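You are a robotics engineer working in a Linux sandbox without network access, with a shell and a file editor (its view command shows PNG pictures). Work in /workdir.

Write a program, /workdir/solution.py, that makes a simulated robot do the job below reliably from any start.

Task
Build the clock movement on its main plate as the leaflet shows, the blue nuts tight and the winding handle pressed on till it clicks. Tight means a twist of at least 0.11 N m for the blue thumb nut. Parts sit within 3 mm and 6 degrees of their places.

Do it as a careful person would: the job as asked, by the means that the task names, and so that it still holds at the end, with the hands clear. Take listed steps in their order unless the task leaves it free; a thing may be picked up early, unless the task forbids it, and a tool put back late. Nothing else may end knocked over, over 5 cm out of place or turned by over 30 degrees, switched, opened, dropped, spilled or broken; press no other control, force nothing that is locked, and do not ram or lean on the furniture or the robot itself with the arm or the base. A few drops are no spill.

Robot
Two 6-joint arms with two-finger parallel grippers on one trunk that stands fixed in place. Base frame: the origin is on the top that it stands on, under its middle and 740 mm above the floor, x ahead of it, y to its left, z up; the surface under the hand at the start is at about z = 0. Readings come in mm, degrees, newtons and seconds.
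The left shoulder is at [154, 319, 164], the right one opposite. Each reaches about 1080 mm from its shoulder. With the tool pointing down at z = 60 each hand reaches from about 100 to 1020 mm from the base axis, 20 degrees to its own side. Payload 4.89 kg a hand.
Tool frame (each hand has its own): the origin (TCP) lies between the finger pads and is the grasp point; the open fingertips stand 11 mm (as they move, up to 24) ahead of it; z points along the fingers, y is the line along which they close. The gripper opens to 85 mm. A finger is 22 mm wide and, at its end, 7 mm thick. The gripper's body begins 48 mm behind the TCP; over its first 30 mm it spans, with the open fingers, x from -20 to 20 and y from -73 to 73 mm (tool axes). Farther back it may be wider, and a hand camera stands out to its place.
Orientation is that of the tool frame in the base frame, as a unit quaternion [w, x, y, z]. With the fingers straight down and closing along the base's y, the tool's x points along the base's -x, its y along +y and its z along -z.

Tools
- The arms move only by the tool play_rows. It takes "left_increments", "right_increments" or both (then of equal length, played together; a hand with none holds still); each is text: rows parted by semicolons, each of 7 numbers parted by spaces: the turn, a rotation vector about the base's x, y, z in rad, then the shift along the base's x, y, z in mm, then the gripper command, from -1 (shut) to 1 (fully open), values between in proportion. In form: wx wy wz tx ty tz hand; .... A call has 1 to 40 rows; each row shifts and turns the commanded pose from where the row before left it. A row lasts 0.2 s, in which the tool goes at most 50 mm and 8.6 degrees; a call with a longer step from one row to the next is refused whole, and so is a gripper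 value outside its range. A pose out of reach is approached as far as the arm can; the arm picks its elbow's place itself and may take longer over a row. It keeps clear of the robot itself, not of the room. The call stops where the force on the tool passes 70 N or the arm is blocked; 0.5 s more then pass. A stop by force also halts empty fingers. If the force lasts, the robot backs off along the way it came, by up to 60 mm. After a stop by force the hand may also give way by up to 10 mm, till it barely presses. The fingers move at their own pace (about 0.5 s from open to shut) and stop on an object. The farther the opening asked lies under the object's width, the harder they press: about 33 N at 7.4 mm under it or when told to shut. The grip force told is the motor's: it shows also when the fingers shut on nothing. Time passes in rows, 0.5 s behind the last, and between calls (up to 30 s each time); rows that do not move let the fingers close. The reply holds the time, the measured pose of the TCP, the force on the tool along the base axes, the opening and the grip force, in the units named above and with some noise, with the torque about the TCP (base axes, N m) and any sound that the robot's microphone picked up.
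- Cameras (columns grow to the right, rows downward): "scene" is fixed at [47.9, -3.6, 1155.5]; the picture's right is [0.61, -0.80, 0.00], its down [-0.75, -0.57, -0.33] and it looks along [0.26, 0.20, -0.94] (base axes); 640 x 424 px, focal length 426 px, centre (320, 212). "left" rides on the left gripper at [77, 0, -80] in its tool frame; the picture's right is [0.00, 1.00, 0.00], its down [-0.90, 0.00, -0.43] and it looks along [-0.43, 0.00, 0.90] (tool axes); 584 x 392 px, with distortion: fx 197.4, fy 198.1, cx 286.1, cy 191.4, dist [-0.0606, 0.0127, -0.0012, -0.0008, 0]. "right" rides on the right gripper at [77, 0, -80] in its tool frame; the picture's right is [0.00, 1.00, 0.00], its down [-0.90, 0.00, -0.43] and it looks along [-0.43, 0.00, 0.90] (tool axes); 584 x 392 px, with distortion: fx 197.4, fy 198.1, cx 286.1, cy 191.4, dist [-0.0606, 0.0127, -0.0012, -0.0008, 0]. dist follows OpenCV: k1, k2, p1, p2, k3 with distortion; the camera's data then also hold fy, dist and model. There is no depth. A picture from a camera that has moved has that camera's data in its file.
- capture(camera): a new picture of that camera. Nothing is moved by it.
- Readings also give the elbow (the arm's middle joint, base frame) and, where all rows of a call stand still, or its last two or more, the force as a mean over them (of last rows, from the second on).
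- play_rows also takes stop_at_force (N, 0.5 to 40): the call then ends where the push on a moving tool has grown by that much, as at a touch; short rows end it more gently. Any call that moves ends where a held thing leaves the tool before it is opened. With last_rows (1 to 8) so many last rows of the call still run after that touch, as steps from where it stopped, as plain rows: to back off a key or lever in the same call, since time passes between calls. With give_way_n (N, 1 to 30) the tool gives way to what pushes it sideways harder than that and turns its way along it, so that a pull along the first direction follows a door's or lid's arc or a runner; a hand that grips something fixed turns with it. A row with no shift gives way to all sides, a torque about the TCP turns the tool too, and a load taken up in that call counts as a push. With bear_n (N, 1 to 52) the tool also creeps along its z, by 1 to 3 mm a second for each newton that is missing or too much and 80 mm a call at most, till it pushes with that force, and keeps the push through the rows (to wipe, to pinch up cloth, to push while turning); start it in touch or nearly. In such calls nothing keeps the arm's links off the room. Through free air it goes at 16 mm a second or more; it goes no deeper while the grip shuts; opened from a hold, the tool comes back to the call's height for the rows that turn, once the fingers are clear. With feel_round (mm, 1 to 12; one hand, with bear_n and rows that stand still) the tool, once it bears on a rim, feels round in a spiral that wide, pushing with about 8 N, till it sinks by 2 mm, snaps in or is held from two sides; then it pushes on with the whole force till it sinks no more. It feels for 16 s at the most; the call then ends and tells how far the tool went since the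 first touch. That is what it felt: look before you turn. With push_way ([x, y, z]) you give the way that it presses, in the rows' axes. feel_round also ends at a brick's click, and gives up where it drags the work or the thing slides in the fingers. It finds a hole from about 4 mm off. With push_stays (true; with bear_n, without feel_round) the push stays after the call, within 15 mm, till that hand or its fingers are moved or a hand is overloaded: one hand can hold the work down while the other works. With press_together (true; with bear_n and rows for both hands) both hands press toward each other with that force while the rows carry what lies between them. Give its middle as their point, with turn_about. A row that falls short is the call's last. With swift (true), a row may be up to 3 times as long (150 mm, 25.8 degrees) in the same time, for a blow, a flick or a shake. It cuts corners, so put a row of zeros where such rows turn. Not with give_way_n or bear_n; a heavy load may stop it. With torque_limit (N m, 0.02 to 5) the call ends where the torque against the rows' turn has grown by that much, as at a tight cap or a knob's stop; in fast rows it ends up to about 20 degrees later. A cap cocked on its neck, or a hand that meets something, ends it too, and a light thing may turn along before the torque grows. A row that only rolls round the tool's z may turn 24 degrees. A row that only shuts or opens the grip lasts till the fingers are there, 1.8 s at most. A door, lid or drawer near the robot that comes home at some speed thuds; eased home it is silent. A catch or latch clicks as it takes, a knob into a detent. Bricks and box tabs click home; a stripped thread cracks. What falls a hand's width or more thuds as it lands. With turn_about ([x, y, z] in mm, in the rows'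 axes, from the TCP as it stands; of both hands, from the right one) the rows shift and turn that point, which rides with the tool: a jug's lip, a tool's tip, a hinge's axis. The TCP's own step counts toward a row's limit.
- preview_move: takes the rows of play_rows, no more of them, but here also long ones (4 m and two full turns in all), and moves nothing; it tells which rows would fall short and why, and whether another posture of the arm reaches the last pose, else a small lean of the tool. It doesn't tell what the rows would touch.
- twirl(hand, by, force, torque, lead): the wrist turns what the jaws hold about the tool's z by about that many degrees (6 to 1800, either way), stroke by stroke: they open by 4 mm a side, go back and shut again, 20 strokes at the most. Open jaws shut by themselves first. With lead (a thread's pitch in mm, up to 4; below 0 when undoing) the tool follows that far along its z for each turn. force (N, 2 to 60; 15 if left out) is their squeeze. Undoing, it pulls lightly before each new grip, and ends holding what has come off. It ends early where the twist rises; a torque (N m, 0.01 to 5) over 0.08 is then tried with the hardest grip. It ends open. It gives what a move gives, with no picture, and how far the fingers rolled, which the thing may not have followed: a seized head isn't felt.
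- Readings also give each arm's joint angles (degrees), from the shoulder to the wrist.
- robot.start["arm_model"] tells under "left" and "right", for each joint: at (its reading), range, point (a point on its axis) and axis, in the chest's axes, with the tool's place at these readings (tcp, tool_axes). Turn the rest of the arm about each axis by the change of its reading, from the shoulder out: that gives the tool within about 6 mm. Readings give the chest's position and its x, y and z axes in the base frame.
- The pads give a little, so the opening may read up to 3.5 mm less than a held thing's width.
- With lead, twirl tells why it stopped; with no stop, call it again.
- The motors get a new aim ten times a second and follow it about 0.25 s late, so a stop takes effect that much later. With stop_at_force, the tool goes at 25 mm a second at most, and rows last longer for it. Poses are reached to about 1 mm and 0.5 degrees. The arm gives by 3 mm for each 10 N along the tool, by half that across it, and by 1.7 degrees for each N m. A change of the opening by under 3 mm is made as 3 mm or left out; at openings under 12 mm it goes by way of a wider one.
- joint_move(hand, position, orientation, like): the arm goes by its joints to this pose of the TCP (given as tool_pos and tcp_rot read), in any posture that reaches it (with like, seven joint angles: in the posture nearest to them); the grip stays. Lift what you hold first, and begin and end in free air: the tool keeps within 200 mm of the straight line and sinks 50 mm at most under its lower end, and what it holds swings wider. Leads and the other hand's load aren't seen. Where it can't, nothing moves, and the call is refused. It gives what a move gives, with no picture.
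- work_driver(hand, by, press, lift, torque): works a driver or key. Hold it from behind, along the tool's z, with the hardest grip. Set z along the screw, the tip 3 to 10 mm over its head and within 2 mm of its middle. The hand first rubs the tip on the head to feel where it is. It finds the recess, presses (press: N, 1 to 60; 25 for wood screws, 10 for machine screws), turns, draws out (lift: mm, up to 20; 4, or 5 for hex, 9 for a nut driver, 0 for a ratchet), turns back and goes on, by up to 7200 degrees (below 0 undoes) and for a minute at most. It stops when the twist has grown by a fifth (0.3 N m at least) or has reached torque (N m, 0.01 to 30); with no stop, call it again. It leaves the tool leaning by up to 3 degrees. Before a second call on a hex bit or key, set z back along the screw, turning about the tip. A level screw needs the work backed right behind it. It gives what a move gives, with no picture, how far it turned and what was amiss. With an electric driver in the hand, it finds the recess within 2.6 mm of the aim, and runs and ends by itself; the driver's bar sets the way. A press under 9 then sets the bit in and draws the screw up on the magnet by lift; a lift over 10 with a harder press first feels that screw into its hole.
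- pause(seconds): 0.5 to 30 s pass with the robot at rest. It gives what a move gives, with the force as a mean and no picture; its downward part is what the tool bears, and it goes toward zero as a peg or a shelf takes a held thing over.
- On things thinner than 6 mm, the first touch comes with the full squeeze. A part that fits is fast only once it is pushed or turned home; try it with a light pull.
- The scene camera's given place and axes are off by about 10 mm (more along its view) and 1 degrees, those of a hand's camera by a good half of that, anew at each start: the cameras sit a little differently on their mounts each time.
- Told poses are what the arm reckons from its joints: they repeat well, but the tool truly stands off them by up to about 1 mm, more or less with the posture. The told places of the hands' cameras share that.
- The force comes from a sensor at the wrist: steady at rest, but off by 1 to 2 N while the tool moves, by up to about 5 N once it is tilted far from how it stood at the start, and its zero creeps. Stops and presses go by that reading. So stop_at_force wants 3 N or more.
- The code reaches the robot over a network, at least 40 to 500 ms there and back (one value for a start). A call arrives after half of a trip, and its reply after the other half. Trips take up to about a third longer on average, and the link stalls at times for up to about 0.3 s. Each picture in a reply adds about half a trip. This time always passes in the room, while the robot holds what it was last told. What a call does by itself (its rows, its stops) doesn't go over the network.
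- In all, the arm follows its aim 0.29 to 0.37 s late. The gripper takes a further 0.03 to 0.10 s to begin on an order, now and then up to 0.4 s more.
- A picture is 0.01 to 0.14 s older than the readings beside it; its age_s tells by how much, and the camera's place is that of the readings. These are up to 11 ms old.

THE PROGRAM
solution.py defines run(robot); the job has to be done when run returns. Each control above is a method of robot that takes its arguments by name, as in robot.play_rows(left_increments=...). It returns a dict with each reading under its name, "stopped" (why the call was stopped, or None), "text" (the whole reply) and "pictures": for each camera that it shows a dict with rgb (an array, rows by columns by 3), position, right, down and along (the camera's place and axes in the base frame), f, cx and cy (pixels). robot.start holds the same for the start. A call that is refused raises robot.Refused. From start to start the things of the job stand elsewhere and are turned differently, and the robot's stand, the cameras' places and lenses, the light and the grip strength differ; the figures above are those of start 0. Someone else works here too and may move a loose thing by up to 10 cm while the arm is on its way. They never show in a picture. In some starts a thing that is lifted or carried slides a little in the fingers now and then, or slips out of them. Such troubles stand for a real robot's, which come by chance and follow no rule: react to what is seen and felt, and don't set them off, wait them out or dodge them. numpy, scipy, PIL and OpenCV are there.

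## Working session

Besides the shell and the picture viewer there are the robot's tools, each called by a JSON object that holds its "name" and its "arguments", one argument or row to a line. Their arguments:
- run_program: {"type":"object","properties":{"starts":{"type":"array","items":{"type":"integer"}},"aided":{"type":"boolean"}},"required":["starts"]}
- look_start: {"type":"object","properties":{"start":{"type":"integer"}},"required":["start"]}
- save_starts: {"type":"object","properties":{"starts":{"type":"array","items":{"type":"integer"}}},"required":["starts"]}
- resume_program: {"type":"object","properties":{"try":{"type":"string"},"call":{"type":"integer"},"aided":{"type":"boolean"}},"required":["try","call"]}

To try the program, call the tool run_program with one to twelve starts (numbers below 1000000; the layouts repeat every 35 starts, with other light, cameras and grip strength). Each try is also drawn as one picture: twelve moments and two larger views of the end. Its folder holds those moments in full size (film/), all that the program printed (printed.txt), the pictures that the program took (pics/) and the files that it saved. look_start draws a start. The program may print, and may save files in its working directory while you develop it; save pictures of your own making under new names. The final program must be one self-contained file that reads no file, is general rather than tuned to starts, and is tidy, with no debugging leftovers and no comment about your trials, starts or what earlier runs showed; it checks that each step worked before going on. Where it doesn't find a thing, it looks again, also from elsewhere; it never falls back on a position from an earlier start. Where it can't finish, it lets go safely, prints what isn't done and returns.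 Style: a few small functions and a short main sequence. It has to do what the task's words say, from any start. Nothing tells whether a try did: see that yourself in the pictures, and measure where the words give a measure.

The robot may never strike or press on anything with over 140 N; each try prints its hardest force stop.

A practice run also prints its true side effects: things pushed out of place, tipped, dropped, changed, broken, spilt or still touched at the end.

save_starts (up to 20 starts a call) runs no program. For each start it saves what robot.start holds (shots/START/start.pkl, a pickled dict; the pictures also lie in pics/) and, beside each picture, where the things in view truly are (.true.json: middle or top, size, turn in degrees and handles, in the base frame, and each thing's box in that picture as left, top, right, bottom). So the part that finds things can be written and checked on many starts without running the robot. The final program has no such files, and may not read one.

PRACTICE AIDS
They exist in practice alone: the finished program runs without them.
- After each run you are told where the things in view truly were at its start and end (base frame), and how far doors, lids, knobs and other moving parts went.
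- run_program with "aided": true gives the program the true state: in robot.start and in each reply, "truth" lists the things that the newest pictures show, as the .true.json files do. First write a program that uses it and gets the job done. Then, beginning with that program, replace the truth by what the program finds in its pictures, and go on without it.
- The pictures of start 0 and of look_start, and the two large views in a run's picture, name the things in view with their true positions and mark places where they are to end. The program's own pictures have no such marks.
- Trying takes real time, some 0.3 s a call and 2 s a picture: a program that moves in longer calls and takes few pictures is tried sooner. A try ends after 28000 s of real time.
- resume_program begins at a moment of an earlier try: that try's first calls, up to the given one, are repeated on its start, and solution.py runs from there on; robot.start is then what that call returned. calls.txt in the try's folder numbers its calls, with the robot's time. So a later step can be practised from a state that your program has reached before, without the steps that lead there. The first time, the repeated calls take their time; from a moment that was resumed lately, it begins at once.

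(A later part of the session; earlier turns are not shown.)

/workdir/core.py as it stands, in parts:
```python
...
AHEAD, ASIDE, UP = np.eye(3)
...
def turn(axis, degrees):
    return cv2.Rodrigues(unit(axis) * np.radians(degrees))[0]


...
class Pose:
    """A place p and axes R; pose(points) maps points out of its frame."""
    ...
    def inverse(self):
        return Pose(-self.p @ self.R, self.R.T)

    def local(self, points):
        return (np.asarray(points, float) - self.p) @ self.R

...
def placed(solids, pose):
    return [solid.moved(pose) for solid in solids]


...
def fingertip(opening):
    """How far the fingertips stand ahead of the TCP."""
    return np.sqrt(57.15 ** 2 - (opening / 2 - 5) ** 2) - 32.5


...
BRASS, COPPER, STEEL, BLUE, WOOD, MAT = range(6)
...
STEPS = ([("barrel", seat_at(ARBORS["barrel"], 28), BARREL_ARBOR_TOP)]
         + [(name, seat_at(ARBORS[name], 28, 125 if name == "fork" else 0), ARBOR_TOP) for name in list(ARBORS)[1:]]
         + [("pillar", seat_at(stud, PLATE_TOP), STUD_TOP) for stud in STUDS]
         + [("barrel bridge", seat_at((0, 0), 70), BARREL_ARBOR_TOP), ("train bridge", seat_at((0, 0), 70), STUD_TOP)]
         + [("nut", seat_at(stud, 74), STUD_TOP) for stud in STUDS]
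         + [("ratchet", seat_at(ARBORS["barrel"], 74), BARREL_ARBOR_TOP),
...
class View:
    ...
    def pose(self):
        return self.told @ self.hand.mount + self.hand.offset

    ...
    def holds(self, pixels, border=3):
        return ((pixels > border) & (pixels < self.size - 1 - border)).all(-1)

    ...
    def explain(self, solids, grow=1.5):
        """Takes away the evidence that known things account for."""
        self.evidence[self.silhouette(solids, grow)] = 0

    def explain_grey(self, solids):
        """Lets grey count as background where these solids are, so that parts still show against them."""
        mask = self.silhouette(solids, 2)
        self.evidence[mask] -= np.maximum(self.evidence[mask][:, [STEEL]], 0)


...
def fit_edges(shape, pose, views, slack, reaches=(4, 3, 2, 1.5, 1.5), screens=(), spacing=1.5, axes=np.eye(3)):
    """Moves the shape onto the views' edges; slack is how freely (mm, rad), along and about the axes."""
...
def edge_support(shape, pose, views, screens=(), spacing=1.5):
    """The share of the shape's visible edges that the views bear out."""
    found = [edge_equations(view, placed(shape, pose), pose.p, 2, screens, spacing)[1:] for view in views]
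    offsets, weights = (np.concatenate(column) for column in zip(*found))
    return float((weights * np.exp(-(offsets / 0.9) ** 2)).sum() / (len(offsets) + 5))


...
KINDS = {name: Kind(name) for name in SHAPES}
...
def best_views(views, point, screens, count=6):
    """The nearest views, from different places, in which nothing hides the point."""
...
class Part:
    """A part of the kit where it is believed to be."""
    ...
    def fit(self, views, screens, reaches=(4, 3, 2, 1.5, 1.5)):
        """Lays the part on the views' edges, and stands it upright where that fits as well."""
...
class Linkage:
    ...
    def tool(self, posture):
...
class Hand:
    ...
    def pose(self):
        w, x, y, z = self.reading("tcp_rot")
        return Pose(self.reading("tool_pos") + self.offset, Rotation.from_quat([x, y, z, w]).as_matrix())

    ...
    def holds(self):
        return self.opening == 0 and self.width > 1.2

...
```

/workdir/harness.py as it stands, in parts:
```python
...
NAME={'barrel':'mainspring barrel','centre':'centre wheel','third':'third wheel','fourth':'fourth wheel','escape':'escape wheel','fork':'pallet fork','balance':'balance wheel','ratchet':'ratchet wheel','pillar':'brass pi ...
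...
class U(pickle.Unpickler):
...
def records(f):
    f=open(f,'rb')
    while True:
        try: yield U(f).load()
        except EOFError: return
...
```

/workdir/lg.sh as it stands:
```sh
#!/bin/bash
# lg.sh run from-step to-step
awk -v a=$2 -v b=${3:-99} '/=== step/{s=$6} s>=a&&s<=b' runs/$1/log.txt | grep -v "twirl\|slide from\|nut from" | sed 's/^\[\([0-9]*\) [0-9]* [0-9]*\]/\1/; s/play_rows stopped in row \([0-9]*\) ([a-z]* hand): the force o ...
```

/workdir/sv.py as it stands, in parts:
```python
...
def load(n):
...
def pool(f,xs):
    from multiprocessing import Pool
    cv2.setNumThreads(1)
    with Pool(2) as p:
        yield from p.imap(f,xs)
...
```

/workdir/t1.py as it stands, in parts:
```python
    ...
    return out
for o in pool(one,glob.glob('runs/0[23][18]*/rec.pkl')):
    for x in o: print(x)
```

```bash
cd /workdir; for r in runs/02[148]* runs/031*; do [ -f $r/log.txt ] && { echo "## $r"; ./lg.sh $(basename $r) 5 5 | grep -E " plan | hold | sits |took" | cut -c1-150; }; done
```

```text
## runs/021_start14
296 plan left seat c2.8 w11.7/21.7 s0/0 tip [0. 0. 34.4]
307 took fork [463.1 286.9 29.1] t0 su0.66 true[1.1 -0.1 -0.1] t0 w 12.5
310 hold [-0.1 -0.3 -0. ] [-0. 0. 0.] w 12.5 true[0.4 -0.9 -0. ] t1
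321 sits True 0.50 true[-0.2 -0.2 -0.1] t0
## runs/021_start23
308 plan right seat c2.6 w11.7/21.7 s0/0 tip [0. 0. 34.4]
319 took fork [447.2 127.2 29. ] t0 su0.65 true[-0.4 -0.1 0. ] t0 w 12.5
322 hold [0.4 -0. 0. ] [-0. 0. 0.] w 12.5 true[-0.4 -0.8 0.7] t1
333 sits True 0.45 true[-0.7 -0.4 0. ] t0
## runs/021_start3
313 plan right seat c2.8 w11.7/21.7 s0/0 tip [0. 0. 34.4]
322 took fork [464. 126.4 28.7] t0 su0.64 true[-1.1 0.8 0.3] t0 w 12.5
325 hold [0.6 0.2 0. ] [0. 0. 0.1] w 12.5 true[-0.9 -0. 0.4] t2
337 sits True 0.43 true[-1.2 0. 0. ] t0
## runs/024_start0
382 plan right seat c3.2 w11.7/21.7 s0/0 tip [0. 0. 34.4]
392 took fork [479.4 290.6 29.4] t0 su0.65 true[-0.4 -0.4 -0.4] t0 w 12.6
396 hold [0.2 0.3 0. ] [-0. 0. 0.1] w 12.6 su 0.55 true[-1.6 -1.2 0.3] t1
409 sits True 0.51 true[-1.1 -0.4 0. ] t0
## runs/024_start10
382 plan left seat c3.1 w11.7/21.7 s0/0 tip [0. 0. 34.4]
390 took fork [328.6 351.4 29.2] t0 su0.58 true[-0.4 0.7 -0.2] t0 w 12.5
394 hold [1.4 0.8 0. ] [-0. 0. 0.1] w 12.5 su 0.57 true[-1.6 0.1 -0.5] t1
## runs/024_start13
289 plan right relay t0 [470. -434.9 0. ] c5.8 w11.7/21.7 s18/50 tip [6. 0.1 41.9]
299 took fork [397.8 14.5 19.3] t68 su0.53 true[0.1 -0.5 -0. ] t69 w 12.5
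303 hold [-0.4 0. -0. ] [-0. -0. 0.2] w 12.5 su 0.48 true[-0.9 0. 0.4] t2
323 plan right seat c2.4 w11.7/21.7 s0/0 tip [0. 0. 34.4]
333 took fork [466.3 -432.2 20.9] t0 su0.63 true[-0.5 0.4 0.1] t0 w 12.5
337 hold [0.6 0.2 0. ] [-0. 0. 0.1] w 12.5 su 0.59 true[-0.5 -0.4 0.5] t1
344 sits True 0.52 true[-0.8 -0.1 -0. ] t0
## runs/024_start21
318 plan right seat c4.1 w11.7/21.7 s0/0 tip [0. 0. 34.4]
328 took fork [136.2 229.1 20.7] t0 su0.62 true[0.8 0.1 0.3] t0 w 12.1
332 hold [-0.5 -0.8 -0. ] [0. 0. -0.1] w 11.5 su 0.48 true[0.4 -0.3 0.4] t1
341 sits True 0.49 true[0.9 -1. 0. ] t0
## runs/024_start25
331 plan left seat c3.1 w11.7/21.7 s0/0 tip [0. 0. 34.4]
341 took fork [397.6 14.7 20.8] t0 su0.59 true[0.2 -0.8 0.2] t0 w 12.4
345 hold [-0.5 0.1 -0. ] [-0. 0. -0.1] w 12.4 su 0.53 true[0.5 -0.5 -0.5] t1
356 sits True 0.48 true[0.7 -0.5 0. ] t0
## runs/024_start29
339 plan right relay t0 [99. 189.9 0. ] c4.4 w11.7/21.7 s13/50 tip [-2.7 -5.4 41.9]
348 took fork [245.6 106.2 12. ] t63 su0.62 true[0.6 0.8 -0.1] t63 w 11.5
352 hold [-0.2 0.7 -0. ] [-0. 0. 0.6] w 11.5 su 0.48 true[0.6 -0.3 0.9] t2
372 plan right seat c2.9 w11.7/21.7 s0/0 tip [0. 0. 34.4]
378 took fork [103.3 191.2 20.9] t0 su0.64 true[0.9 -0.1 0.1] t0 w 12.4
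382 hold [-0.1 -0.6 -0. ] [0. 0. 0.] w 12.4 su 0.67 true[0.5 -0.6 -0.1] t1
393 sits True 0.55 true[-0.6 -0.2 0. ] t0
## runs/024_start8
384 plan right seat c2.4 w11.7/21.7 s0/0 tip [0. 0. 34.4]
391 took fork [447. 123. 29.1] t0 su0.65 true[-0.3 -0. -0.1] t0 w 12.4
395 hold [0.2 -0. 0. ] [0. 0. 0.] w 12.4 su 0.46 true[-0. 0.1 -0.4] t0
403 sits True 0.57 true[-0.7 0.3 0.1] t0
## runs/024_start9
## runs/028_start13
275 plan right relay t0 [446.3 216.9 8. ] c5.3 w11.7/21.7 s16/50 tip [6. 0.6 41.9]
282 took fork [397.7 14.8 18.2] t66 su0.53 true[0.2 -0.8 1. ] t69 w 12.5
286 hold [-1.1 0.5 -0. ] [-0. 0. 0.1] w 12.5 su 0.52 true[-1.4 -2.1 1. ] t3
306 plan right seat c2.4 w11.7/21.7 s0/0 tip [0. 0. 34.4]
316 took fork [442.6 210.8 28.9] t0 su0.67 true[-0.8 -0. 0.1] t0 w 12.5
320 hold [0.4 0.1 0. ] [-0. 0. -0.] w 12.5 su 0.63 true[-0.3 -0.8 0.4] t0
331 sits True 0.58 true[-0. 0. -0.] t0
## runs/028_start17
277 plan right seat c2.8 w11.7/21.7 s0/0 tip [0. 0. 34.4]
287 took fork [458.4 191.9 28.7] t0 su0.62 true[0.8 -0.9 0.3] t0 w 12.3
291 hold [-0.9 -0.3 -0. ] [0. 0. 0.] w 12.3 su 0.55 true[0.1 -0.5 0.2] t0
302 sits True 0.56 true[-0.5 -0.1 0. ] t0
## runs/028_start19
346 plan right seat c3.0 w11.7/21.7 s0/0 tip [0. 0. 34.4]
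356 took fork [443.2 147.1 29.1] t0 su0.66 true[0.8 0.1 -0.1] t0 w 12.4
360 hold [0.1 -0.8 0. ] [0. 0. 0.] w 12.4 su 0.53 true[0.5 -0.3 0.3] t1
369 sits True 0.50 true[-0.2 0.1 0. ] t0
## runs/028_start25
404 plan left seat c3.1 w11.7/21.7 s0/0 tip [0. 0. 34.4]
414 took fork [397.7 14.7 20.6] t0 su0.59 true[0.1 -0.7 0.4] t0 w 12.4
418 hold [0. 0.2 0. ] [-0. 0. 0.] w 12.4 su 0.56 true[0.7 -0.8 -0.5] t0
429 sits True 0.46 true[0.5 -0.5 -0. ] t0
## runs/028_start30
## runs/028_start34
305 plan left seat c2.8 w11.7/21.7 s0/0 tip [0. 0. 34.4]
315 took fork [128.8 69.1 20.5] t0 su0.64 true[0.3 0.1 0.5] t0 w 12.3
319 hold [-0. 0.4 0. ] [-0. -0. -0.] w 12.3 su 0.47 true[-0.2 -0.9 -0.1] t0
327 sits True 0.51 true[-0.3 -0.5 0.1] t0
## runs/028_start9
318 plan right seat c2.6 w11.7/21.7 s0/0 tip [0. 0. 34.4]
327 took fork [320. 360.4 20.4] t0 su0.66 true[-0.1 -0.6 0.6] t0 w 12.4
331 hold [-0.3 -0.3 -0. ] [0. 0. -0.1] w 12.4 su 0.54 true[-0.7 -0.1 0.2] t1
342 sits True 0.52 true[-0.9 -0.1 0. ] t0
## runs/031_start10
385 plan left seat c3.1 w11.7/21.7 s0/0 tip [0. 0. 34.4]
395 took fork [328.6 351.3 28.6] t0 su0.58 true[-0.4 0.8 0.4] t0 w 12.5
399 hold [0.8 0.7 0. ] [-0. 0. 0.1] w 12.5 su 0.54 true[-1.4 -0.4 0.1] t2
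411 sits True 0.47 true[-1.7 0.5 0. ] t0
## runs/031_start18
324 plan left seat c2.7 w11.7/21.7 s0/0 tip [0. 0. 34.4]
334 took fork [412.4 342.9 28.5] t0 su0.69 true[0.4 0.2 0.5] t0 w 12.4
338 hold [-0.3 0.4 -0. ] [-0. 0. 0.] w 12.4 su 0.57 true[-0.2 -0.3 0.5] t0
349 sits True 0.63 true[-0.2 -0.3 0. ] t0
## runs/031_start21
325 plan right seat c4.1 w11.7/21.7 s0/0 tip [0. 0. 34.4]
335 took fork [136.2 229. 20.7] t0 su0.61 true[0.8 0.2 0.3] t0 w 11.5
339 hold [-1.2 -0.8 -0. ] [0. -0. -0.1] w 11.5 su 0.51 true[0.4 -1.2 0.9] t0
346 sits False 0.50 true[1. 0.1 0. ] t0
## runs/031_start29
351 plan left relay t0 [103.4 -145.8 0. ] c5.0 w11.7/21.7 s13/50 tip [-2.7 -5.4 41.9]
360 took fork [245.4 106.2 11.3] t63 su0.62 true[0.8 0.8 0.6] t63 w 11.5
364 hold [-0.3 0.1 -0. ] [-0. -0. -0.1] w 11.5 su 0.64 true[0.2 0.9 0.4] t0
384 plan left seat c2.6 w11.7/21.7 s0/0 tip [0. 0. 34.4]
393 took fork [102.9 -141.9 20.5] t0 su0.64 true[0.2 0.1 0.5] t0 w 12.4
397 hold [-0.2 0.5 -0. ] [-0. 0. -0.] w 12.4 su 0.53 true[-0.4 -0.9 0.6] t1
408 sits True 0.51 true[-0.6 -0. 0. ] t0
## runs/031_start30
415 plan left seat c2.8 w11.7/21.7 s0/0 tip [0. 0. 34.4]
425 took fork [464.3 410.1 21.1] t0 su0.65 true[0.9 -0.3 -0.1] t0 w 12.4
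453 plan left seat c2.9 w11.7/21.7 s0/0 tip [0. 0. 34.4]
463 took fork [462.6 404.4 20.7] t0 su0.57 true[0.5 0.4 0.3] t0 w 12.4
467 hold [-0.6 0.4 -0. ] [-0. -0. -0.] w 12.4 su 0.44 true[-0.5 0.8 0.9] t1
478 sits False 0.40 true[-0.6 0.5 0. ] t0
500 plan left seat c4.4 w11.7/21.7 s0/0 tip [0. 0. 34.4]
509 took fork [241. 20. 48.8] t0 su0.61 true[-0.2 -0.1 0.2] t0 w 12.4
513 hold [0.2 0. 0. ] [-0. 0. -0.] w 12.4 su 0.42 true[0.5 -0.2 -0.3] t0
524 sits True 0.47 true[-0.6 0.5 0. ] t0
## runs/031_start31
319 plan right seat c2.6 w11.7/21.7 s0/0 tip [0. 0. 34.4]
329 took fork [496.3 257.1 20.8] t0 su0.64 true[-0.5 0.9 0.2] t0 w 12.5
333 hold [-0.2 0.1 0. ] [0. 0. 0.1] w 12.5 su 0.41 true[0.2 0.9 -0.4] t1
344 sits True 0.59 true[0.1 1. -0. ] t0
## runs/031_start33
364 plan right seat c4.1 w11.7/21.7 s0/0 tip [0. 0. 34.4]
374 took fork [226.2 208.9 28.7] t0 su0.61 true[-0.1 1.3 0.3] t0 w 12.2
378 hold [-0.3 -0.8 -0. ] [0. -0. -0.2] w 11.8 su 0.47 true[-0.4 1.1 -0.1] t1
388 sits False 0.44 true[0.2 -0.1 -0. ] t0
```

```bash
cd /workdir; export OMP_NUM_THREADS=1 OPENBLAS_NUM_THREADS=1; cat > t2.py <<'E'
import harness,glob,sys,types,pickle
from core import *
from sv import pool
def yaw(p): return np.degrees(np.arctan2(p.R[1,0],p.R[0,0]))
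def ty(r): return [t['yaw'] for t in r['truth'] if 'fork' in t['name']]
def one(f):
    out=[f]
    try:
      for r in harness.records(f):
        if r['tag']=='stock':
            for k,p in r['found']:
                if k.name=='fork' and p.tilt<1: out.append('  stock %.1f %s'%(yaw(p),ty(r)))
        elif r['kind'].name!='fork': continue
        elif r['tag']=='hold':
            v=r['view']; p=v.hand.pose@r['fitted']; k=r['kind']
            spin=yaw(r['fitted'].inverse())
            ys=range(-14,15,2); su=[edge_support(k.shape,p@Pose(R=turn(UP,y)),[v]) for y in ys]
            q=fit_edges(k.shape,p,[v],(.3,.3,.03,1e-4,1e-4,.2),(3,2,1.5,1.5))
            out.append('  hold spin %.0f w%.1f believed %.1f %s peak %+d fit %+.1f '%(spin,r['width'],yaw(p),ty(r),ys[np.argmax(su)],yaw(q)-yaw(p))+' '.join('%.0f'%(100*s) for s in su))
        elif r['tag']=='sits': out.append('  sits %.1f %s'%(yaw(r['pose']),ty(r)))
    except Exception as e: out.append(repr(e))
    return out
for o in pool(one,sorted(glob.glob('runs/0[23][18]*/rec.pkl'))):
    for x in o: print(x)
E
python3 t2.py
```

```text
runs/021_start14/rec.pkl
  stock 123.3 [123.0]
  hold spin 0 w11.7 believed 34.8 [35.0] peak +0 fit -0.4 56 57 54 54 55 58 64 66 62 59 57 56 56 60 58
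  sits 35.0 [35.0]
runs/021_start23/rec.pkl
  stock -35.4 [-35.0]
  hold spin -180 w11.7 believed 34.8 [35.0] peak +0 fit -0.2 55 53 51 51 49 48 56 64 55 51 50 47 47 55 55
  sits 35.0 [35.0]
runs/021_start3/rec.pkl
  stock -70.2 [-70.0]
  hold spin -180 w11.7 believed 34.8 [35.0] peak +0 fit -0.2 50 53 50 44 46 47 56 60 51 48 46 48 49 47 50
  sits 35.1 [37.0]
runs/028_start13/rec.pkl
  hold spin -174 w12.5 believed 54.6 [60.0] peak +14 fit -1.3 53 53 53 53 52 53 53 52 49 50 48 53 54 52 54
  stock 60.0 [60.0]
  hold spin 180 w12.5 believed 34.8 [35.0] peak +0 fit -0.0 53 51 48 50 49 50 58 63 56 49 49 49 50 54 54
  sits 35.0 [35.0]
runs/028_start17/rec.pkl
  stock 162.4 [162.0]
  hold spin -180 w12.3 believed 35.2 [35.0] peak +0 fit -0.2 51 50 46 46 42 47 52 55 50 44 45 48 47 47 52
  sits 35.0 [35.0]
runs/028_start19/rec.pkl
  stock -87.4 [-88.0]
  hold spin -180 w12.4 believed 34.5 [34.0] peak +0 fit -1.6 44 40 40 39 37 41 49 53 47 43 42 41 42 42 43
  sits 34.9 [34.0]
runs/028_start25/rec.pkl
  stock 14.2 [14.0]
  hold spin -180 w12.4 believed 34.9 [35.0] peak +0 fit +0.1 47 47 44 44 46 43 48 56 47 44 44 42 45 45 49
  sits 34.9 [35.0]
runs/028_start30/rec.pkl
runs/028_start34/rec.pkl
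  stock -114.2 [-114.0]
  hold spin 180 w12.3 believed 34.6 [34.0] peak -14 fit +0.9 49 46 43 48 46 49 48 47 44 44 43 46 47 47 47
  sits 35.0 [35.0]
runs/028_start9/rec.pkl
  stock 51.5 [51.0]
  hold spin 180 w12.4 believed 35.0 [34.0] peak +0 fit +0.1 50 49 50 48 52 52 50 54 51 49 48 52 47 48 50
  sits 35.1 [34.0]
runs/031_start10/rec.pkl
  stock -162.3 [-163.0]
  hold spin 0 w12.5 believed 35.1 [35.0] peak +0 fit -0.6 40 40 40 40 42 45 51 54 48 42 40 40 41 43 40
  sits 35.1 [35.0]
runs/031_start18/rec.pkl
  stock -28.8 [-29.0]
  hold spin -180 w12.4 believed 35.2 [36.0] peak +0 fit -0.7 52 51 52 50 52 55 56 57 56 52 48 53 53 53 54
  sits 34.9 [36.0]
runs/031_start21/rec.pkl
  stock -97.3 [-97.0]
  hold spin -150 w11.5 believed 35.0 [39.0] peak +4 fit +3.7 50 51 51 51 51 50 52 51 57 60 52 46 47 47 49
  sits 35.0 [40.0]
  stock 39.8 [40.0]
runs/031_start29/rec.pkl
  hold spin -116 w11.5 believed -93.8 [-94.0] peak +0 fit +0.2 50 45 40 42 40 45 55 64 58 45 41 39 40 42 46
  stock -94.6 [-95.0]
  hold spin 180 w12.4 believed 34.9 [35.0] peak +0 fit +0.4 45 46 48 49 46 49 51 53 47 44 42 44 47 48 47
  sits 35.1 [35.0]
runs/031_start30/rec.pkl
  stock 132.4 [133.0]
  stock 119.2 [119.0]
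  stock 119.0 [119.0]
  hold spin -0 w12.4 believed 35.2 [27.0] peak -10 fit +2.1 42 46 53 51 47 45 43 44 45 44 42 39 37 38 38
  sits 35.0 [26.0]
  stock 113.7 [26.0]
  stock 26.2 [26.0]
  hold spin 180 w12.4 believed 34.7 [34.0] peak -14 fit -0.2 47 44 42 41 41 41 42 42 40 39 42 43 41 42 41
  sits 35.0 [34.0]
runs/031_start31/rec.pkl
  stock 2.6 [2.0]
  hold spin -180 w12.5 believed 34.9 [35.0] peak +0 fit -0.6 34 35 36 33 38 40 40 41 36 34 33 35 37 39 39
  sits 35.1 [35.0]
runs/031_start33/rec.pkl
  stock -105.5 [-106.0]
  hold spin -150 w11.8 believed 35.0 [39.0] peak +4 fit +3.1 49 46 45 44 45 45 45 47 50 52 44 44 46 43 40
  sits 35.0 [39.0]
```

```bash
cd /workdir; export OMP_NUM_THREADS=1 OPENBLAS_NUM_THREADS=1; ./lg.sh 031_start31 7 10 | cut -c1-170; cat > t3.py <<'E'
import harness,glob,sys,types,pickle
from core import *
from sv import pool
np.set_printoptions(precision=1,suppress=True)
def one(f):
    out=[f]; cell=harness.U(open(f+'/ck1.pkl','rb')).load()
    for r in harness.records(f+'/rec.pkl'):
        if r['tag']!='stock' or len(r['built'])<5 or np.linalg.norm(cell.plate.local(r['centre'])[:2])>110: continue
        views=r['views']; built=[s for k,p in r['built'] for s in placed(k.shape,p)]
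        screens=cell.main_plate[1:3]+built
        grey=[s for s in cell.main_plate if s.colour==STEEL]; col=[s for s in cell.main_plate if s.colour!=STEEL]
        for v in views: v.explain_grey(grey); v.explain(col+v.own_hand,2.5); v.explain(built)
        out.append(' call %d %d views %s'%(r['call'],len(views),[(k.name,p.p) for k,p in r['found']]))
        n=len(r['built'])
        for name,seat,_ in STEPS[n:11]+STEPS[13:14]+STEPS[17:18]:
            k=KINDS[name]; seat=cell.plate@seat; fits=[]
            if np.linalg.norm((seat.p-r['centre'])[:2])>60: continue
            for h in range(0,40,6):
                p=Part(k,seat+h*UP); bv=best_views(views,p.middle,screens); p.fit(views,screens); fits.append((p.support,len(bv),h,p))
            su,nv,h,p=max(fits,key=lambda x:x[0])
            out.append('   %s su %.2f pur %.2f sc %.0f nv %d from h%d at %s tilt %.0f'%(name,su,p.purity,p.score,nv,h,seat.local(p.pose.p),p.pose.tilt))
        if len(out)>30: break
    return out
for o in pool(one,['runs/031_start%d'%n for n in (21,33,30,31)]):
    for x in o: print(x)
E
python3 t3.py
```

```text
372 === step 7 pillar
381 stock 3 ['pillar [170. 65. 22.] t0 su0.65 true[0. 1. 0.] t0']
383 plan right seat c1.0 w11.7/21.7 s0/0 tip [0. 0. 33.]
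393 took pillar [170. 65. 22.] t0 su0.65 true[0. 1. 0.] t0 w 12.2
397 hold [-0.4 -0.3 0. ] [0. -0. -0.] w 12.2 su 0.60 true[-0.2 0.5 0.2] t0
404 * touch r24 [251.2 155.9 83.4] F [0.3 0.4 1.2] w 12.2
404 slid to 0.8 over seat [251.2 155.9 83.4]
408 sits True 0.48 true[0.2 0.9 0.1] t0
408 === step 8 pillar
417 stock 3 ['pillar [172.1 210.8 21.8] t0 su0.66 true[-0.1 1.2 0.2] t0']
419 plan right seat c0.9 w11.7/21.7 s0/0 tip [0. 0. 33.]
429 took pillar [172.2 210.8 21.8] t0 su0.66 true[-0.2 1.2 0.2] t0 w 12.5
433 hold [-1.6 -0.2 3. ] [0. -0. 0.] w 12.5 su 0.59 true[-1.1 -0.4 2.8] t0
439 * touch r11 [341.3 104.5 141.5] F [0.5 1.1 0.4] w 12.5
440 * play_rows stopped in row 3 (right hand): it sank and bears again, or is held fro [342.2 104.4 83.9] F [-0.1 1.1 0.3] w 12.5
440 slid to -3.5 over seat [342.2 104.4 83.9]
444 sits False 0.23 true[0.1 0.8 0. ] t0
444 PRINT Trying again: the pillar does not show on its seat.
455 stock 3 ['pillar [372.8 119.9 21.9] t0 su0.65 true[0.2 1.1 0.1] t0'] miss ['pillar']
467 stock 4 ['pillar [372.6 120.2 21.4] t0 su0.64 true[0.4 0.8 0.6] t0', 'pillar [342.4 105. 47.4] t0 su0.56 true[-0.4 1. 0.6] t0']
476 stock 3 ['pillar [372.5 120. 22.1] t0 su0.62 true[0.5 1. -0.1] t0', 'pillar [342.1 105.1 38. ] t0 su0.48 true[-0.1 0.9 10. ] t0']
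478 plan right seat c1.8 w11.7/21.7 s0/0 tip [0. 0. 33.]
486 took pillar [342.1 105.2 38.5] t0 su0.48 true[-0.1 0.8 9.5] t0 w 11.5
490 hold [-3.4 0.4 -0.2] [-0. -8. -0.] w 11.5 su 0.53 true[-2. -2. 9.7] t0
493 hold [-0.5 -0.3 -0. ] [0. 0. 0.] w 11.5 su 0.53 true[-1.6 -1. 10.1] t8
498 put down pillar [97.9 99. 19.3] t0 su0.00
498 PRINT Trying again: the pillar has turned in the fingers.
513 stock 3 ['pillar [95.2 94.4 21.9] t0 su0.68 true[-0.2 0.6 0.1] t0']
515 plan left seat c1.1 w11.7/21.7 s0/0 tip [0. 0. 33.]
525 took pillar [95.1 94.3 22. ] t0 su0.68 true[-0.1 0.7 0. ] t0 w 11.5
529 hold [-1.5 0.2 3. ] [-0. 0. 0.] w 11.5 su 0.67 true[-1.9 1.6 3.1] t1
536 slid to -2.3 over seat [342.6 105.1 84.7]
540 sits True 0.56 true[0.1 0.8 0. ] t0
540 === step 9 pillar
549 stock 3 ['pillar [373.1 120. 21.5] t0 su0.59 true[-0.1 1. 0.5] t0']
551 plan left seat c1.6 w11.7/21.7 s0/0 tip [0. 0. 33.]
557 took pillar [373.1 119.8 21.6] t0 su0.59 true[-0.1 1.2 0.4] t0 w 12.5
561 hold [-0.4 0.1 -0. ] [-0. -0. 0.] w 12.5 su 0.66 true[-0.1 0.6 0.4] t1
565 * touch r24 [247.9 79.1 83.2] F [-0.9 -0.1 0. ] w 12.5
565 slid to -0.1 over seat [247.9 79.1 83.2]
569 sits True 0.49 true[0.1 1. 0. ] t0
569 === step 10 pillar
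578 stock 3 ['pillar [464.2 70. 29.7] t0 su0.62 true[-0.2 1. 0.3] t0']
580 plan left seat c0.9 w11.7/21.7 s0/0 tip [0. 0. 33.]
586 took pillar [464.2 70. 29.6] t0 su0.62 true[-0.2 1. 0.4] t0 w 12.5
590 hold [0. 0.1 0. ] [0. -0. -0.] w 12.5 su 0.65 true[-0.4 0.4 0.9] t1
597 slid to -0.1 over seat [301.6 -17.5 83.1]
601 sits True 0.51 true[-0.1 0.9 -0.1] t0
runs/031_start21
 call 357 3 views [('fork', array([294.9, -77.2,  27.5]))]
   fork su 0.62 pur 0.11 sc 21 nv 3 from h0 at [ 0.3  0.1 -0.3] tilt 0
   balance su 0.13 pur -2.04 sc -1170 nv 3 from h24 at [ 0.1  0.2 23.7] tilt 0
   pillar su 0.25 pur -2.21 sc -488 nv 2 from h18 at [ 0.5 -2.8 18. ] tilt 4
 call 366 3 views []
   fork su 0.63 pur 0.13 sc 24 nv 3 from h0 at [ 0.3  0.1 -0.1] tilt 0
   balance su 0.14 pur -2.05 sc -1169 nv 3 from h24 at [ 4.3  0.7 25.2] tilt 6
   pillar su 0.30 pur -2.25 sc -560 nv 3 from h0 at [ 3.5 -3.3 -1.1] tilt 5
 call 377 3 views []
   fork su 0.59 pur 0.15 sc 28 nv 3 from h0 at [0.4 0.2 0.2] tilt 0
   balance su 0.15 pur -2.06 sc -1273 nv 3 from h24 at [ 5.4  0.1 25.5] tilt 8
   pillar su 0.24 pur -2.23 sc -588 nv 3 from h6 at [5.1 2.1 3. ] tilt 7
 call 389 4 views []
   fork su 0.63 pur 0.06 sc 11 nv 4 from h0 at [ 0.1  0.  -0. ] tilt 0
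   balance su 0.16 pur -1.96 sc -859 nv 3 from h30 at [-0.1  4.2 31.9] tilt 9
   pillar su 0.21 pur -2.14 sc -463 nv 3 from h30 at [-3.9 -0.1 32.1] tilt 0
 call 556 3 views []
   fork su 0.57 pur 0.13 sc 22 nv 3 from h0 at [ 0.3 -0.   0.1] tilt 0
   balance su 0.15 pur -2.05 sc -985 nv 3 from h18 at [ 0.3  4.2 17.9] tilt 6
   pillar su 0.25 pur -2.27 sc -660 nv 3 from h6 at [-0.1 -3.1  4.2] tilt 0
runs/031_start33
 call 399 3 views []
   fork su 0.59 pur 0.11 sc 22 nv 3 from h0 at [ 0.2 -0.3 -0.6] tilt 0
   balance su 0.12 pur -2.06 sc -1263 nv 3 from h24 at [-1.   3.6 24.7] tilt 5
   pillar su 0.20 pur -2.24 sc -505 nv 2 from h12 at [-0.1 -0.3  9.7] tilt 0
 call 411 4 views []
   fork su 0.55 pur 0.01 sc 1 nv 4 from h0 at [-0.1 -0.2  0.2] tilt 0
   balance su 0.11 pur -1.98 sc -916 nv 4 from h0 at [-0.3 -0.1 -0.2] tilt 0
   pillar su 0.27 pur -2.22 sc -469 nv 3 from h6 at [-3.6  0.2  7. ] tilt 0
 call 516 3 views []
   fork su 0.62 pur 0.37 sc 72 nv 3 from h0 at [0.1 0.1 0.2] tilt 0
   balance su 0.18 pur -2.16 sc -1520 nv 3 from h24 at [ 0.   1.9 23.1] tilt 0
   pillar su 0.27 pur -2.27 sc -677 nv 3 from h0 at [5.9 1.1 0.1] tilt 7
 call 527 3 views []
   fork su 0.64 pur 0.40 sc 77 nv 3 from h0 at [0.1 0.1 0.3] tilt 0
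   balance su 0.18 pur -2.15 sc -1520 nv 3 from h24 at [-0.3  1.7 23.5] tilt 0
   pillar su 0.26 pur -2.27 sc -696 nv 3 from h6 at [2.8 1.9 1.9] tilt 0
 call 539 4 views []
   fork su 0.67 pur 0.17 sc 26 nv 4 from h0 at [0.1 0.  0.2] tilt 0
   balance su 0.21 pur -2.17 sc -1211 nv 4 from h0 at [-0.1 -0.1  0. ] tilt 0
   pillar su 0.25 pur -2.30 sc -796 nv 4 from h12 at [-3.3 -1.3 12.4] tilt 0
 call 639 3 views []
   fork su 0.59 pur 0.09 sc 16 nv 3 from h0 at [ 0.3 -0.1 -0.3] tilt 0
   balance su 0.12 pur -2.08 sc -1285 nv 3 from h24 at [ 1.9  2.9 24.8] tilt 5
   pillar su 0.21 pur -2.22 sc -490 nv 2 from h18 at [ 1.7  1.9 17.1] tilt 3
 call 650 3 views []
   fork su 0.58 pur 0.06 sc 11 nv 3 from h0 at [ 0.1 -0.1 -0.5] tilt 0
   balance su 0.11 pur -2.05 sc -1337 nv 3 from h24 at [-1.2  1.2 24.8] tilt 0
   pillar su 0.20 pur -2.23 sc -579 nv 3 from h12 at [2.6 0.9 9.8] tilt 4
 call 662 4 views []
   fork su 0.56 pur -0.03 sc -5 nv 4 from h0 at [ 0.1 -0.1  0.1] tilt 0
   balance su 0.14 pur -1.98 sc -868 nv 3 from h36 at [ 1.4 -2.7 37.8] tilt 0
   pillar su 0.30 pur -2.24 sc -638 nv 4 from h6 at [-3.8  1.   7.7] tilt 0
runs/031_start30
 call 489 3 views [('fork', array([245.5,  22.1,  28.2]))]
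   fork su 0.60 pur 0.21 sc 39 nv 3 from h0 at [ 0. -0.  0.] tilt 0
   balance su 0.15 pur -2.01 sc -1128 nv 3 from h36 at [-0.8  3.8 36.3] tilt 6
   pillar su 0.25 pur -2.23 sc -559 nv 3 from h6 at [5.5 1.5 5.9] tilt 6
 call 498 3 views [('fork', array([245.3,  22.2,  28. ]))]
   fork su 0.58 pur 0.14 sc 28 nv 3 from h0 at [-0.  0.  0.] tilt 0
   balance su 0.14 pur -2.02 sc -1144 nv 3 from h30 at [-0.7  0.  31.8] tilt 0
   pillar su 0.25 pur -2.20 sc -615 nv 3 from h12 at [ 0.4 -3.2 10.9] tilt 4
runs/031_start31
 call 455 3 views [('pillar', array([372.8, 119.9,  -0.1]))]
   pillar su 0.55 pur -0.05 sc -16 nv 3 from h0 at [0.3 0.  0.5] tilt 0
   ratchet su 0.17 pur -2.16 sc -243 nv 2 from h24 at [ 0.5  0.1 23.6] tilt 10
 call 467 4 views [('pillar', array([372.6, 120.2,  -0.6])), ('pillar', array([342.4, 105. ,  25.4]))]
   pillar su 0.56 pur 0.48 sc 161 nv 4 from h0 at [ 0.2  0.4 -0.6] tilt 0
   ratchet su 0.23 pur -1.86 sc -212 nv 2 from h24 at [ 2.  -0.4 24.6] tilt 12
 call 476 3 views [('pillar', array([372.5, 120. ,   0.1])), ('pillar', array([342.1, 105.1,  16. ]))]
   pillar su 0.56 pur -0.03 sc -10 nv 3 from h0 at [-0.   0.2  1.6] tilt 0
   ratchet su 0.16 pur -1.69 sc -62 nv 3 from h6 at [-0.4  0.5  6.3] tilt 0
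 call 549 3 views [('pillar', array([373.1, 120. ,  -0.5]))]
 call 672 3 views [('train bridge', array([254. , -49.1,   8.4]))]
 call 789 3 views [('nut', array([388. ,  40.1,   0.4]))]
```

```bash
cd /workdir; export OMP_NUM_THREADS=1 OPENBLAS_NUM_THREADS=1; cat > t4.py <<'E'
import harness,glob,sys,types,pickle
from core import *
from sv import pool
np.set_printoptions(precision=1,suppress=True,linewidth=200)
def one(f):
    out=[]; fy=[]
    try:
      for r in harness.records(f):
        if r['tag']=='sits': fy+=[t['yaw'] for t in r['truth'] if 'fork' in t['name'] and len(r['built'])>=5]
        if r['tag']!='hold': continue
        v=r['view']; k=r['kind']; hand=v.hand
        c=(hand.pose@r['held'])((-4.6,0,21) if k.name=='fork' else k.middle)
        T=[t for t in r['truth'] if t['name']==harness.NAME.get(k.name,k.name)]
        t=min(T,key=lambda t:np.linalg.norm(t['centre']-c),default=None)
        err=(np.array(t['centre'])-c)@hand.pose.R if t and np.linalg.norm(t['centre']-c)<30 else np.full(3,np.nan)
        pads=Pose((0,0,fingertip(r['width'])-5)); shape,tool=placed(placed(k.shape,r['held']),pads.inverse()),hand.pose@pads
        slack=(1,0.5,0.03,1e-4,1e-4,1e-4 if k.is_round else 0.01); fits=[]
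        for drop,lean in (*itertools.product(np.arange(0,14,1.5),[0]),*itertools.product((0,5),(-24,-16,-8,8,16,24))):
            pose=fit_edges(shape,tool@Pose((0,0,drop),turn(ASIDE,lean)),[v],slack,(3,2,1.5),axes=tool.R)
            fits.append((drop,lean,edge_support(shape,pose,[v]),*tool.local(pose.p)))
        out.append((f.split('/')[1],r['call'],k.name,err,t and t.get('tilt'),(hand.pose@r['held']).tilt,np.array(fits)))
    except Exception as e: print(f,repr(e))
    print(f,fy)
    return out
R=[x for o in pool(one,sorted(glob.glob('runs/0[23][148]*/rec.pkl'))) for x in o]
pickle.dump(R,open('v/holds.pkl','wb'))
E
time python3 t4.py; cat > t5.py <<'E'
import pickle,numpy as np
np.set_printoptions(precision=1,suppress=True,linewidth=200)
R=pickle.load(open('v/holds.pkl','rb')); print(len(R))
for run,call,name,err,tt,bt,F in R:
    i=np.argmax(F[:,2]-0.03*(F[:,0]>0)-0.08*(F[:,1]!=0))
    if i or np.abs(err).max()>2.2 or (tt is not None and abs(tt-bt)>4): print(run,call,name,'true',err,'tilt',tt,'%.0f'%bt,'| pick',F[i,:2],F[i,3:],'su0 %.2f best %.2f'%(F[0,2],F[i,2]))
E
python3 t5.py
```

```text
runs/021_start14/rec.pkl [35.0, 35.0, 35.0, 35.0, 35.0, 35.0, 35.0, 35.0, 35.0, 35.0, 35.0, 35.0, 35.0, 35.0]
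runs/024_start0/rec.pkl [35.0, 35.0, 35.0, 35.0, 35.0, 35.0, 35.0, 35.0, 35.0, 35.0, 35.0, 35.0, 35.0, 35.0]
runs/024_start13/rec.pkl [35.0, 35.0, 35.0]
runs/024_start25/rec.pkl [36.0, 36.0, 36.0, 36.0, 36.0, 36.0, 36.0, 36.0, 36.0, 36.0, 36.0]
runs/024_start9/rec.pkl []
runs/028_start13/rec.pkl [35.0, 35.0, 35.0, 35.0, 35.0, 35.0, 35.0, 35.0, 35.0, 35.0, 35.0, 35.0, 35.0, 35.0]
runs/028_start17/rec.pkl [35.0, 35.0, 35.0, 35.0, 35.0, 35.0, 35.0, 35.0, 35.0, 35.0, 35.0, 35.0, 35.0, 35.0]
runs/028_start25/rec.pkl [35.0, 35.0, 35.0, 35.0, 35.0, 35.0, 35.0, 35.0, 35.0, 35.0, 35.0, 35.0]
runs/031_start10/rec.pkl [35.0, 35.0, 35.0, 35.0, 35.0, 35.0, 35.0, 35.0, 35.0, 35.0, 35.0, 35.0, 35.0, 35.0]
runs/031_start18/rec.pkl [36.0, 36.0, 36.0, 36.0, 36.0, 36.0, 36.0, 36.0, 36.0, 36.0, 36.0, 36.0, 36.0, 36.0]
runs/031_start30/rec.pkl [26.0, 34.0, 34.0, 34.0, 34.0, 34.0, 34.0, 34.0]
runs/031_start33/rec.pkl [39.0]
runs/021_start23/rec.pkl [35.0, 35.0, 35.0, 35.0, 35.0, 35.0, 35.0, 35.0, 35.0, 35.0, 35.0, 35.0, 35.0, 35.0]
runs/021_start3/rec.pkl [37.0, 37.0, 37.0, 37.0, 37.0, 37.0, 37.0, 37.0, 37.0, 37.0, 37.0, 37.0, 37.0, 37.0]
runs/024_start10/rec.pkl []
runs/024_start21/rec.pkl [39.0, 39.0, 39.0, 39.0, 39.0, 39.0, 39.0, 39.0, 39.0, 39.0, 39.0]
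runs/024_start29/rec.pkl [35.0]
runs/024_start8/rec.pkl [35.0, 35.0, 35.0, 35.0, 35.0, 35.0, 35.0, 35.0, 35.0, 35.0, 35.0, 35.0, 35.0, 35.0]
runs/028_start19/rec.pkl [34.0, 34.0, 34.0, 34.0, 34.0, 34.0, 34.0, 34.0, 34.0, 34.0, 34.0, 34.0, 34.0, 34.0]
runs/028_start30/rec.pkl []
runs/028_start34/rec.pkl [35.0, 35.0, 35.0, 35.0, 35.0, 35.0, 35.0, 35.0, 35.0, 35.0, 35.0, 35.0, 35.0, 35.0]
runs/028_start9/rec.pkl [34.0, 34.0, 34.0, 34.0, 34.0, 34.0, 34.0, 34.0, 34.0, 34.0, 34.0, 34.0, 34.0, 34.0]
runs/031_start21/rec.pkl [40.0]
runs/031_start29/rec.pkl [35.0, 35.0, 35.0, 35.0, 35.0, 35.0, 35.0, 35.0, 35.0]
runs/031_start31/rec.pkl [35.0, 35.0, 35.0, 35.0, 35.0, 35.0, 35.0, 35.0, 35.0, 35.0, 35.0, 35.0, 35.0, 35.0, 35.0]
475
021_start23 387 pillar true [ 0.5  0.4 -0.1] tilt 0 0 | pick [1.5 0. ] [-1.3  0.3  1.5] su0 0.61 best 0.64
021_start23 613 nut true [0.1 0.2 0.4] tilt 0 0 | pick [1.5 0. ] [-1.2  0.2  1.5] su0 0.73 best 0.77
024_start0 332 escape true [ 2.3  0.3 -1. ] tilt 2 0 | pick [3. 0.] [-1.  -0.1  3. ] su0 0.57 best 0.63
024_start0 396 fork true [ 2.2  0.3 -0.4] tilt 1 0 | pick [0. 0.] [0.2 0.3 0. ] su0 0.55 best 0.55
024_start0 497 pillar true [ 0.3 -0.1  0. ] tilt 0 0 | pick [1.5 0. ] [-1.4  0.2  1.5] su0 0.58 best 0.61
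024_start0 601 pillar true [ 1.1  1.4 -0.2] tilt 0 180 | pick [0. 0.] [-0.6  0.2 -0. ] su0 0.62 best 0.62
024_start0 690 pillar true [ 1.6 -0.5 -1.5] tilt 1 180 | pick [0. 0.] [-0.1 -0.2  0. ] su0 0.69 best 0.69
024_start0 966 nut true [nan nan nan] tilt 0 90 | pick [1.5 0. ] [-1.4  0.3  1.5] su0 0.62 best 0.66
024_start10 325 escape true [-2.1 -0.4  1.1] tilt 5 0 | pick [0. 0.] [-0.4 -0.  -0. ] su0 0.48 best 0.48
024_start21 456 pillar true [ 0.5 -1.7  1. ] tilt 0 0 | pick [1.5 0. ] [-0.2 -0.4  1.5] su0 0.66 best 0.69
024_start21 489 pillar true [-0.3 -1.1  0.1] tilt 0 0 | pick [1.5 0. ] [-0.5 -0.   1.5] su0 0.57 best 0.61
024_start21 561 pillar true [-0.8  1.1  0.2] tilt 1 0 | pick [1.5 0. ] [-0.6  0.8  1.5] su0 0.67 best 0.70
024_start21 665 nut true [nan nan nan] tilt 90 0 | pick [0. 0.] [ 1.8 -0.8  0. ] su0 0.81 best 0.81
024_start21 737 nut true [nan nan nan] tilt 90 0 | pick [0. 0.] [-1.  -0.2 -0. ] su0 0.76 best 0.76
024_start25 459 pillar true [-0.  -1.4  0.1] tilt 1 0 | pick [1.5 0. ] [-0.5 -0.8  1.5] su0 0.55 best 0.58
024_start25 622 pillar true [0.6 1.5 0.7] tilt 89 90 | pick [1.5 0. ] [0.5 0.8 1.5] su0 0.32 best 0.55
024_start25 689 pillar true [-0.8 -0.8  0. ] tilt 179 0 | pick [1.5 0. ] [-1.2 -0.2  1.5] su0 0.60 best 0.64
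024_start25 721 barrel bridge true [-2.4 -0.5 -0.2] tilt 0 0 | pick [0. 0.] [-1.1 -0.4  0. ] su0 0.60 best 0.60
024_start29 217 third true [-2.3 -0.6  0.4] tilt 7 0 | pick [0. 0.] [-0.  -0.4  0. ] su0 0.43 best 0.43
024_start8 567 pillar true [ 0.2  0.8 -0. ] tilt 0 0 | pick [1.5 0. ] [-0.4  1.2  1.5] su0 0.59 best 0.64
024_start8 697 nut true [nan nan nan] tilt 90 0 | pick [0. 0.] [-0.3  0.3  0. ] su0 0.69 best 0.69
024_start8 735 nut true [-0.5 -0.7  0.6] tilt 86 90 | pick [1.5 0. ] [-1.1 -0.3  1.5] su0 0.53 best 0.57
024_start8 783 nut true [-1.  -0.6 -0.6] tilt 91 90 | pick [1.5 0. ] [-1.7 -0.6  1.5] su0 0.64 best 0.68
024_start8 817 nut true [1.4 0.2 1.1] tilt 4 0 | pick [4.5 0. ] [-1.2 -0.   4.5] su0 0.50 best 0.67
028_start13 286 fork true [-0.3  0.6 -2.5] tilt 3 0 | pick [0. 0.] [-1.1  0.4 -0. ] su0 0.52 best 0.52
028_start13 460 pillar true [0.9 1.  0.4] tilt 1 180 | pick [0. 0.] [0.8 0.5 0. ] su0 0.70 best 0.70
028_start13 809 nut true [nan nan nan] tilt 0 0 | pick [ 0. -8.] [-0.3  0.3 -0. ] su0 0.60 best 0.69
028_start17 395 pillar true [ 0.5 -1.2 -1. ] tilt 0 0 | pick [1.5 0. ] [-1.2 -0.7  1.5] su0 0.57 best 0.62
028_start17 463 pillar true [ 0.5 -1.3  0.1] tilt 0 0 | pick [1.5 0. ] [-0.7 -0.7  1.5] su0 0.67 best 0.81
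028_start17 601 nut true [nan nan nan] tilt 90 0 | pick [0. 0.] [-0.6  0.2 -0. ] su0 0.81 best 0.81
028_start17 635 nut true [nan nan nan] tilt 90 0 | pick [0. 0.] [-0.1  0.  -0. ] su0 0.69 best 0.69
028_start17 670 nut true [nan nan nan] tilt 90 0 | pick [0. 0.] [-0.1 -0.1 -0. ] su0 0.77 best 0.77
028_start17 806 ratchet true [ 0.6 -0.2  1. ] tilt 0 0 | pick [1.5 0. ] [0.4 0.1 1.5] su0 0.57 best 0.61
028_start19 265 fourth true [ 0.1 -1.   0.7] tilt 1 0 | pick [3. 0.] [-1.2 -0.8  3. ] su0 0.41 best 0.44
028_start19 427 pillar true [ 0.1 -1.4  0.1] tilt 1 0 | pick [1.5 0. ] [-1.1 -0.7  1.5] su0 0.58 best 0.64
028_start25 599 pillar true [ 0.1 -0.8 -0.1] tilt 1 0 | pick [1.5 0. ] [-1.1 -0.4  1.5] su0 0.65 best 0.70
028_start25 690 pillar true [-2.  -0.7 -0.1] tilt 179 0 | pick [0. 0.] [-1.7 -0.6 -0. ] su0 0.61 best 0.61
028_start25 721 pillar true [-1.  -1.1  0.1] tilt 180 0 | pick [1.5 0. ] [-1.2 -0.6  1.5] su0 0.58 best 0.66
028_start25 996 nut true [nan nan nan] tilt 0 0 | pick [4.5 0. ] [-0.3  0.2  4.5] su0 0.17 best 0.25
028_start25 1105 handle true [nan nan nan] tilt None 92 | pick [3. 0.] [1.  0.4 3. ] su0 0.22 best 0.27
028_start34 421 pillar true [-1.1  0.2 -0.2] tilt 0 0 | pick [1.5 0. ] [-0.8  0.2  1.5] su0 0.60 best 0.64
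028_start34 485 pillar true [-1.1  0.4 -0.1] tilt 1 1 | pick [1.5 0. ] [-1.3 -0.   1.5] su0 0.67 best 0.71
028_start34 653 nut true [-1.   0.1  0.5] tilt 0 0 | pick [1.5 0. ] [-1.3  0.   1.5] su0 0.79 best 0.83
028_start34 729 nut true [nan nan nan] tilt 0 90 | pick [3. 0.] [-1.9 -0.2  3. ] su0 0.47 best 0.55
028_start34 763 nut true [nan nan nan] tilt 0 0 | pick [3. 0.] [-1.3 -0.3  3. ] su0 0.50 best 0.61
028_start9 500 pillar true [0.7 0.6 0.8] tilt 1 0 | pick [ 0. -8.] [-0.7 -0.  -0. ] su0 0.63 best 0.78
028_start9 596 pillar true [ 1.   0.4 -1.3] tilt 180 0 | pick [0. 0.] [-0.5  0.5 -0. ] su0 0.76 best 0.76
028_start9 629 pillar true [-1.2 -1.1  0.5] tilt 180 0 | pick [0. 0.] [-0.2 -0.5 -0. ] su0 0.62 best 0.62
028_start9 775 nut true [nan nan nan] tilt 90 0 | pick [0. 0.] [-0.6  0.5 -0. ] su0 0.82 best 0.82
028_start9 846 nut true [-0.6 -0.1  1. ] tilt 86 90 | pick [3. 0.] [-1.9 -0.1  3. ] su0 0.53 best 0.64
028_start9 944 nut true [nan nan nan] tilt 0 90 | pick [0. 0.] [-0.5 -0.3 -0. ] su0 0.55 best 0.55
031_start10 193 third true [ 1.   1.8 -0.1] tilt 4 0 | pick [0. 8.] [-1.5  0.9 -0. ] su0 0.46 best 0.58
031_start10 511 pillar true [ 0.8  0.4 -1. ] tilt 0 0 | pick [1.5 0. ] [-1.8  0.3  1.5] su0 0.50 best 0.54
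031_start10 579 pillar true [ 1.3 -0.1  0.5] tilt 0 0 | pick [5. 8.] [-2.5 -0.1  5. ] su0 0.31 best 0.56
031_start10 605 pillar true [ 1.3 -0.1 -0.3] tilt 0 0 | pick [3. 0.] [-1.5  0.1  3. ] su0 0.57 best 0.63
031_start10 634 barrel bridge true [ 0.8 -0.2  0.3] tilt 0 0 | pick [1.5 0. ] [-0.5  0.3  1.5] su0 0.53 best 0.57
031_start10 707 nut true [1.1 0.4 0.4] tilt 1 0 | pick [1.5 0. ] [-1.2  0.2  1.5] su0 0.64 best 0.69
031_start10 781 nut true [nan nan nan] tilt 0 0 | pick [1.5 0. ] [-1.9  0.1  1.5] su0 0.61 best 0.65
031_start10 817 nut true [nan nan nan] tilt 0 0 | pick [1.5 0. ] [-1.4  0.4  1.5] su0 0.65 best 0.69
031_start18 435 pillar true [ 0.6  1.2 -0.3] tilt 0 0 | pick [1.5 0. ] [-0.1  0.1  1.5] su0 0.58 best 0.62
031_start29 231 third true [ 1.1 -0.2  0.8] tilt 6 0 | pick [0. 0.] [1.5 0.2 0. ] su0 0.53 best 0.53
031_start30 720 pillar true [ 0.5  1.3 -0.3] tilt 0 0 | pick [1.5 0. ] [-0.2  0.8  1.5] su0 0.67 best 0.70
031_start31 433 pillar true [-0.6  0.3  0.2] tilt 0 0 | pick [3. 0.] [-1.6 -0.2  3. ] su0 0.53 best 0.59
031_start31 490 pillar true [-0.6  0.4 -9.9] tilt 0 0 | pick [ 0. -8.] [-1.1  0.4 -0. ] su0 0.33 best 0.53
031_start31 493 pillar true [ 2.6  0.6 -9.8] tilt 8 0 | pick [0. 0.] [-0.5 -0.3 -0. ] su0 0.53 best 0.53
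031_start31 529 pillar true [ 0.9  0.6 -0.2] tilt 1 0 | pick [3. 0.] [-1.5  0.2  3. ] su0 0.62 best 0.67
031_start31 626 barrel bridge true [0.1 0.4 0.7] tilt 0 0 | pick [1.5 0. ] [-0.9 -0.2  1.5] su0 0.60 best 0.63
031_start31 1074 handle true [nan nan nan] tilt None 0 | pick [0. 8.] [-0.7  0.2 -0. ] su0 0.52 best 0.60
real	0m49.167s
user	1m33.711s
sys	0m0.757s
```

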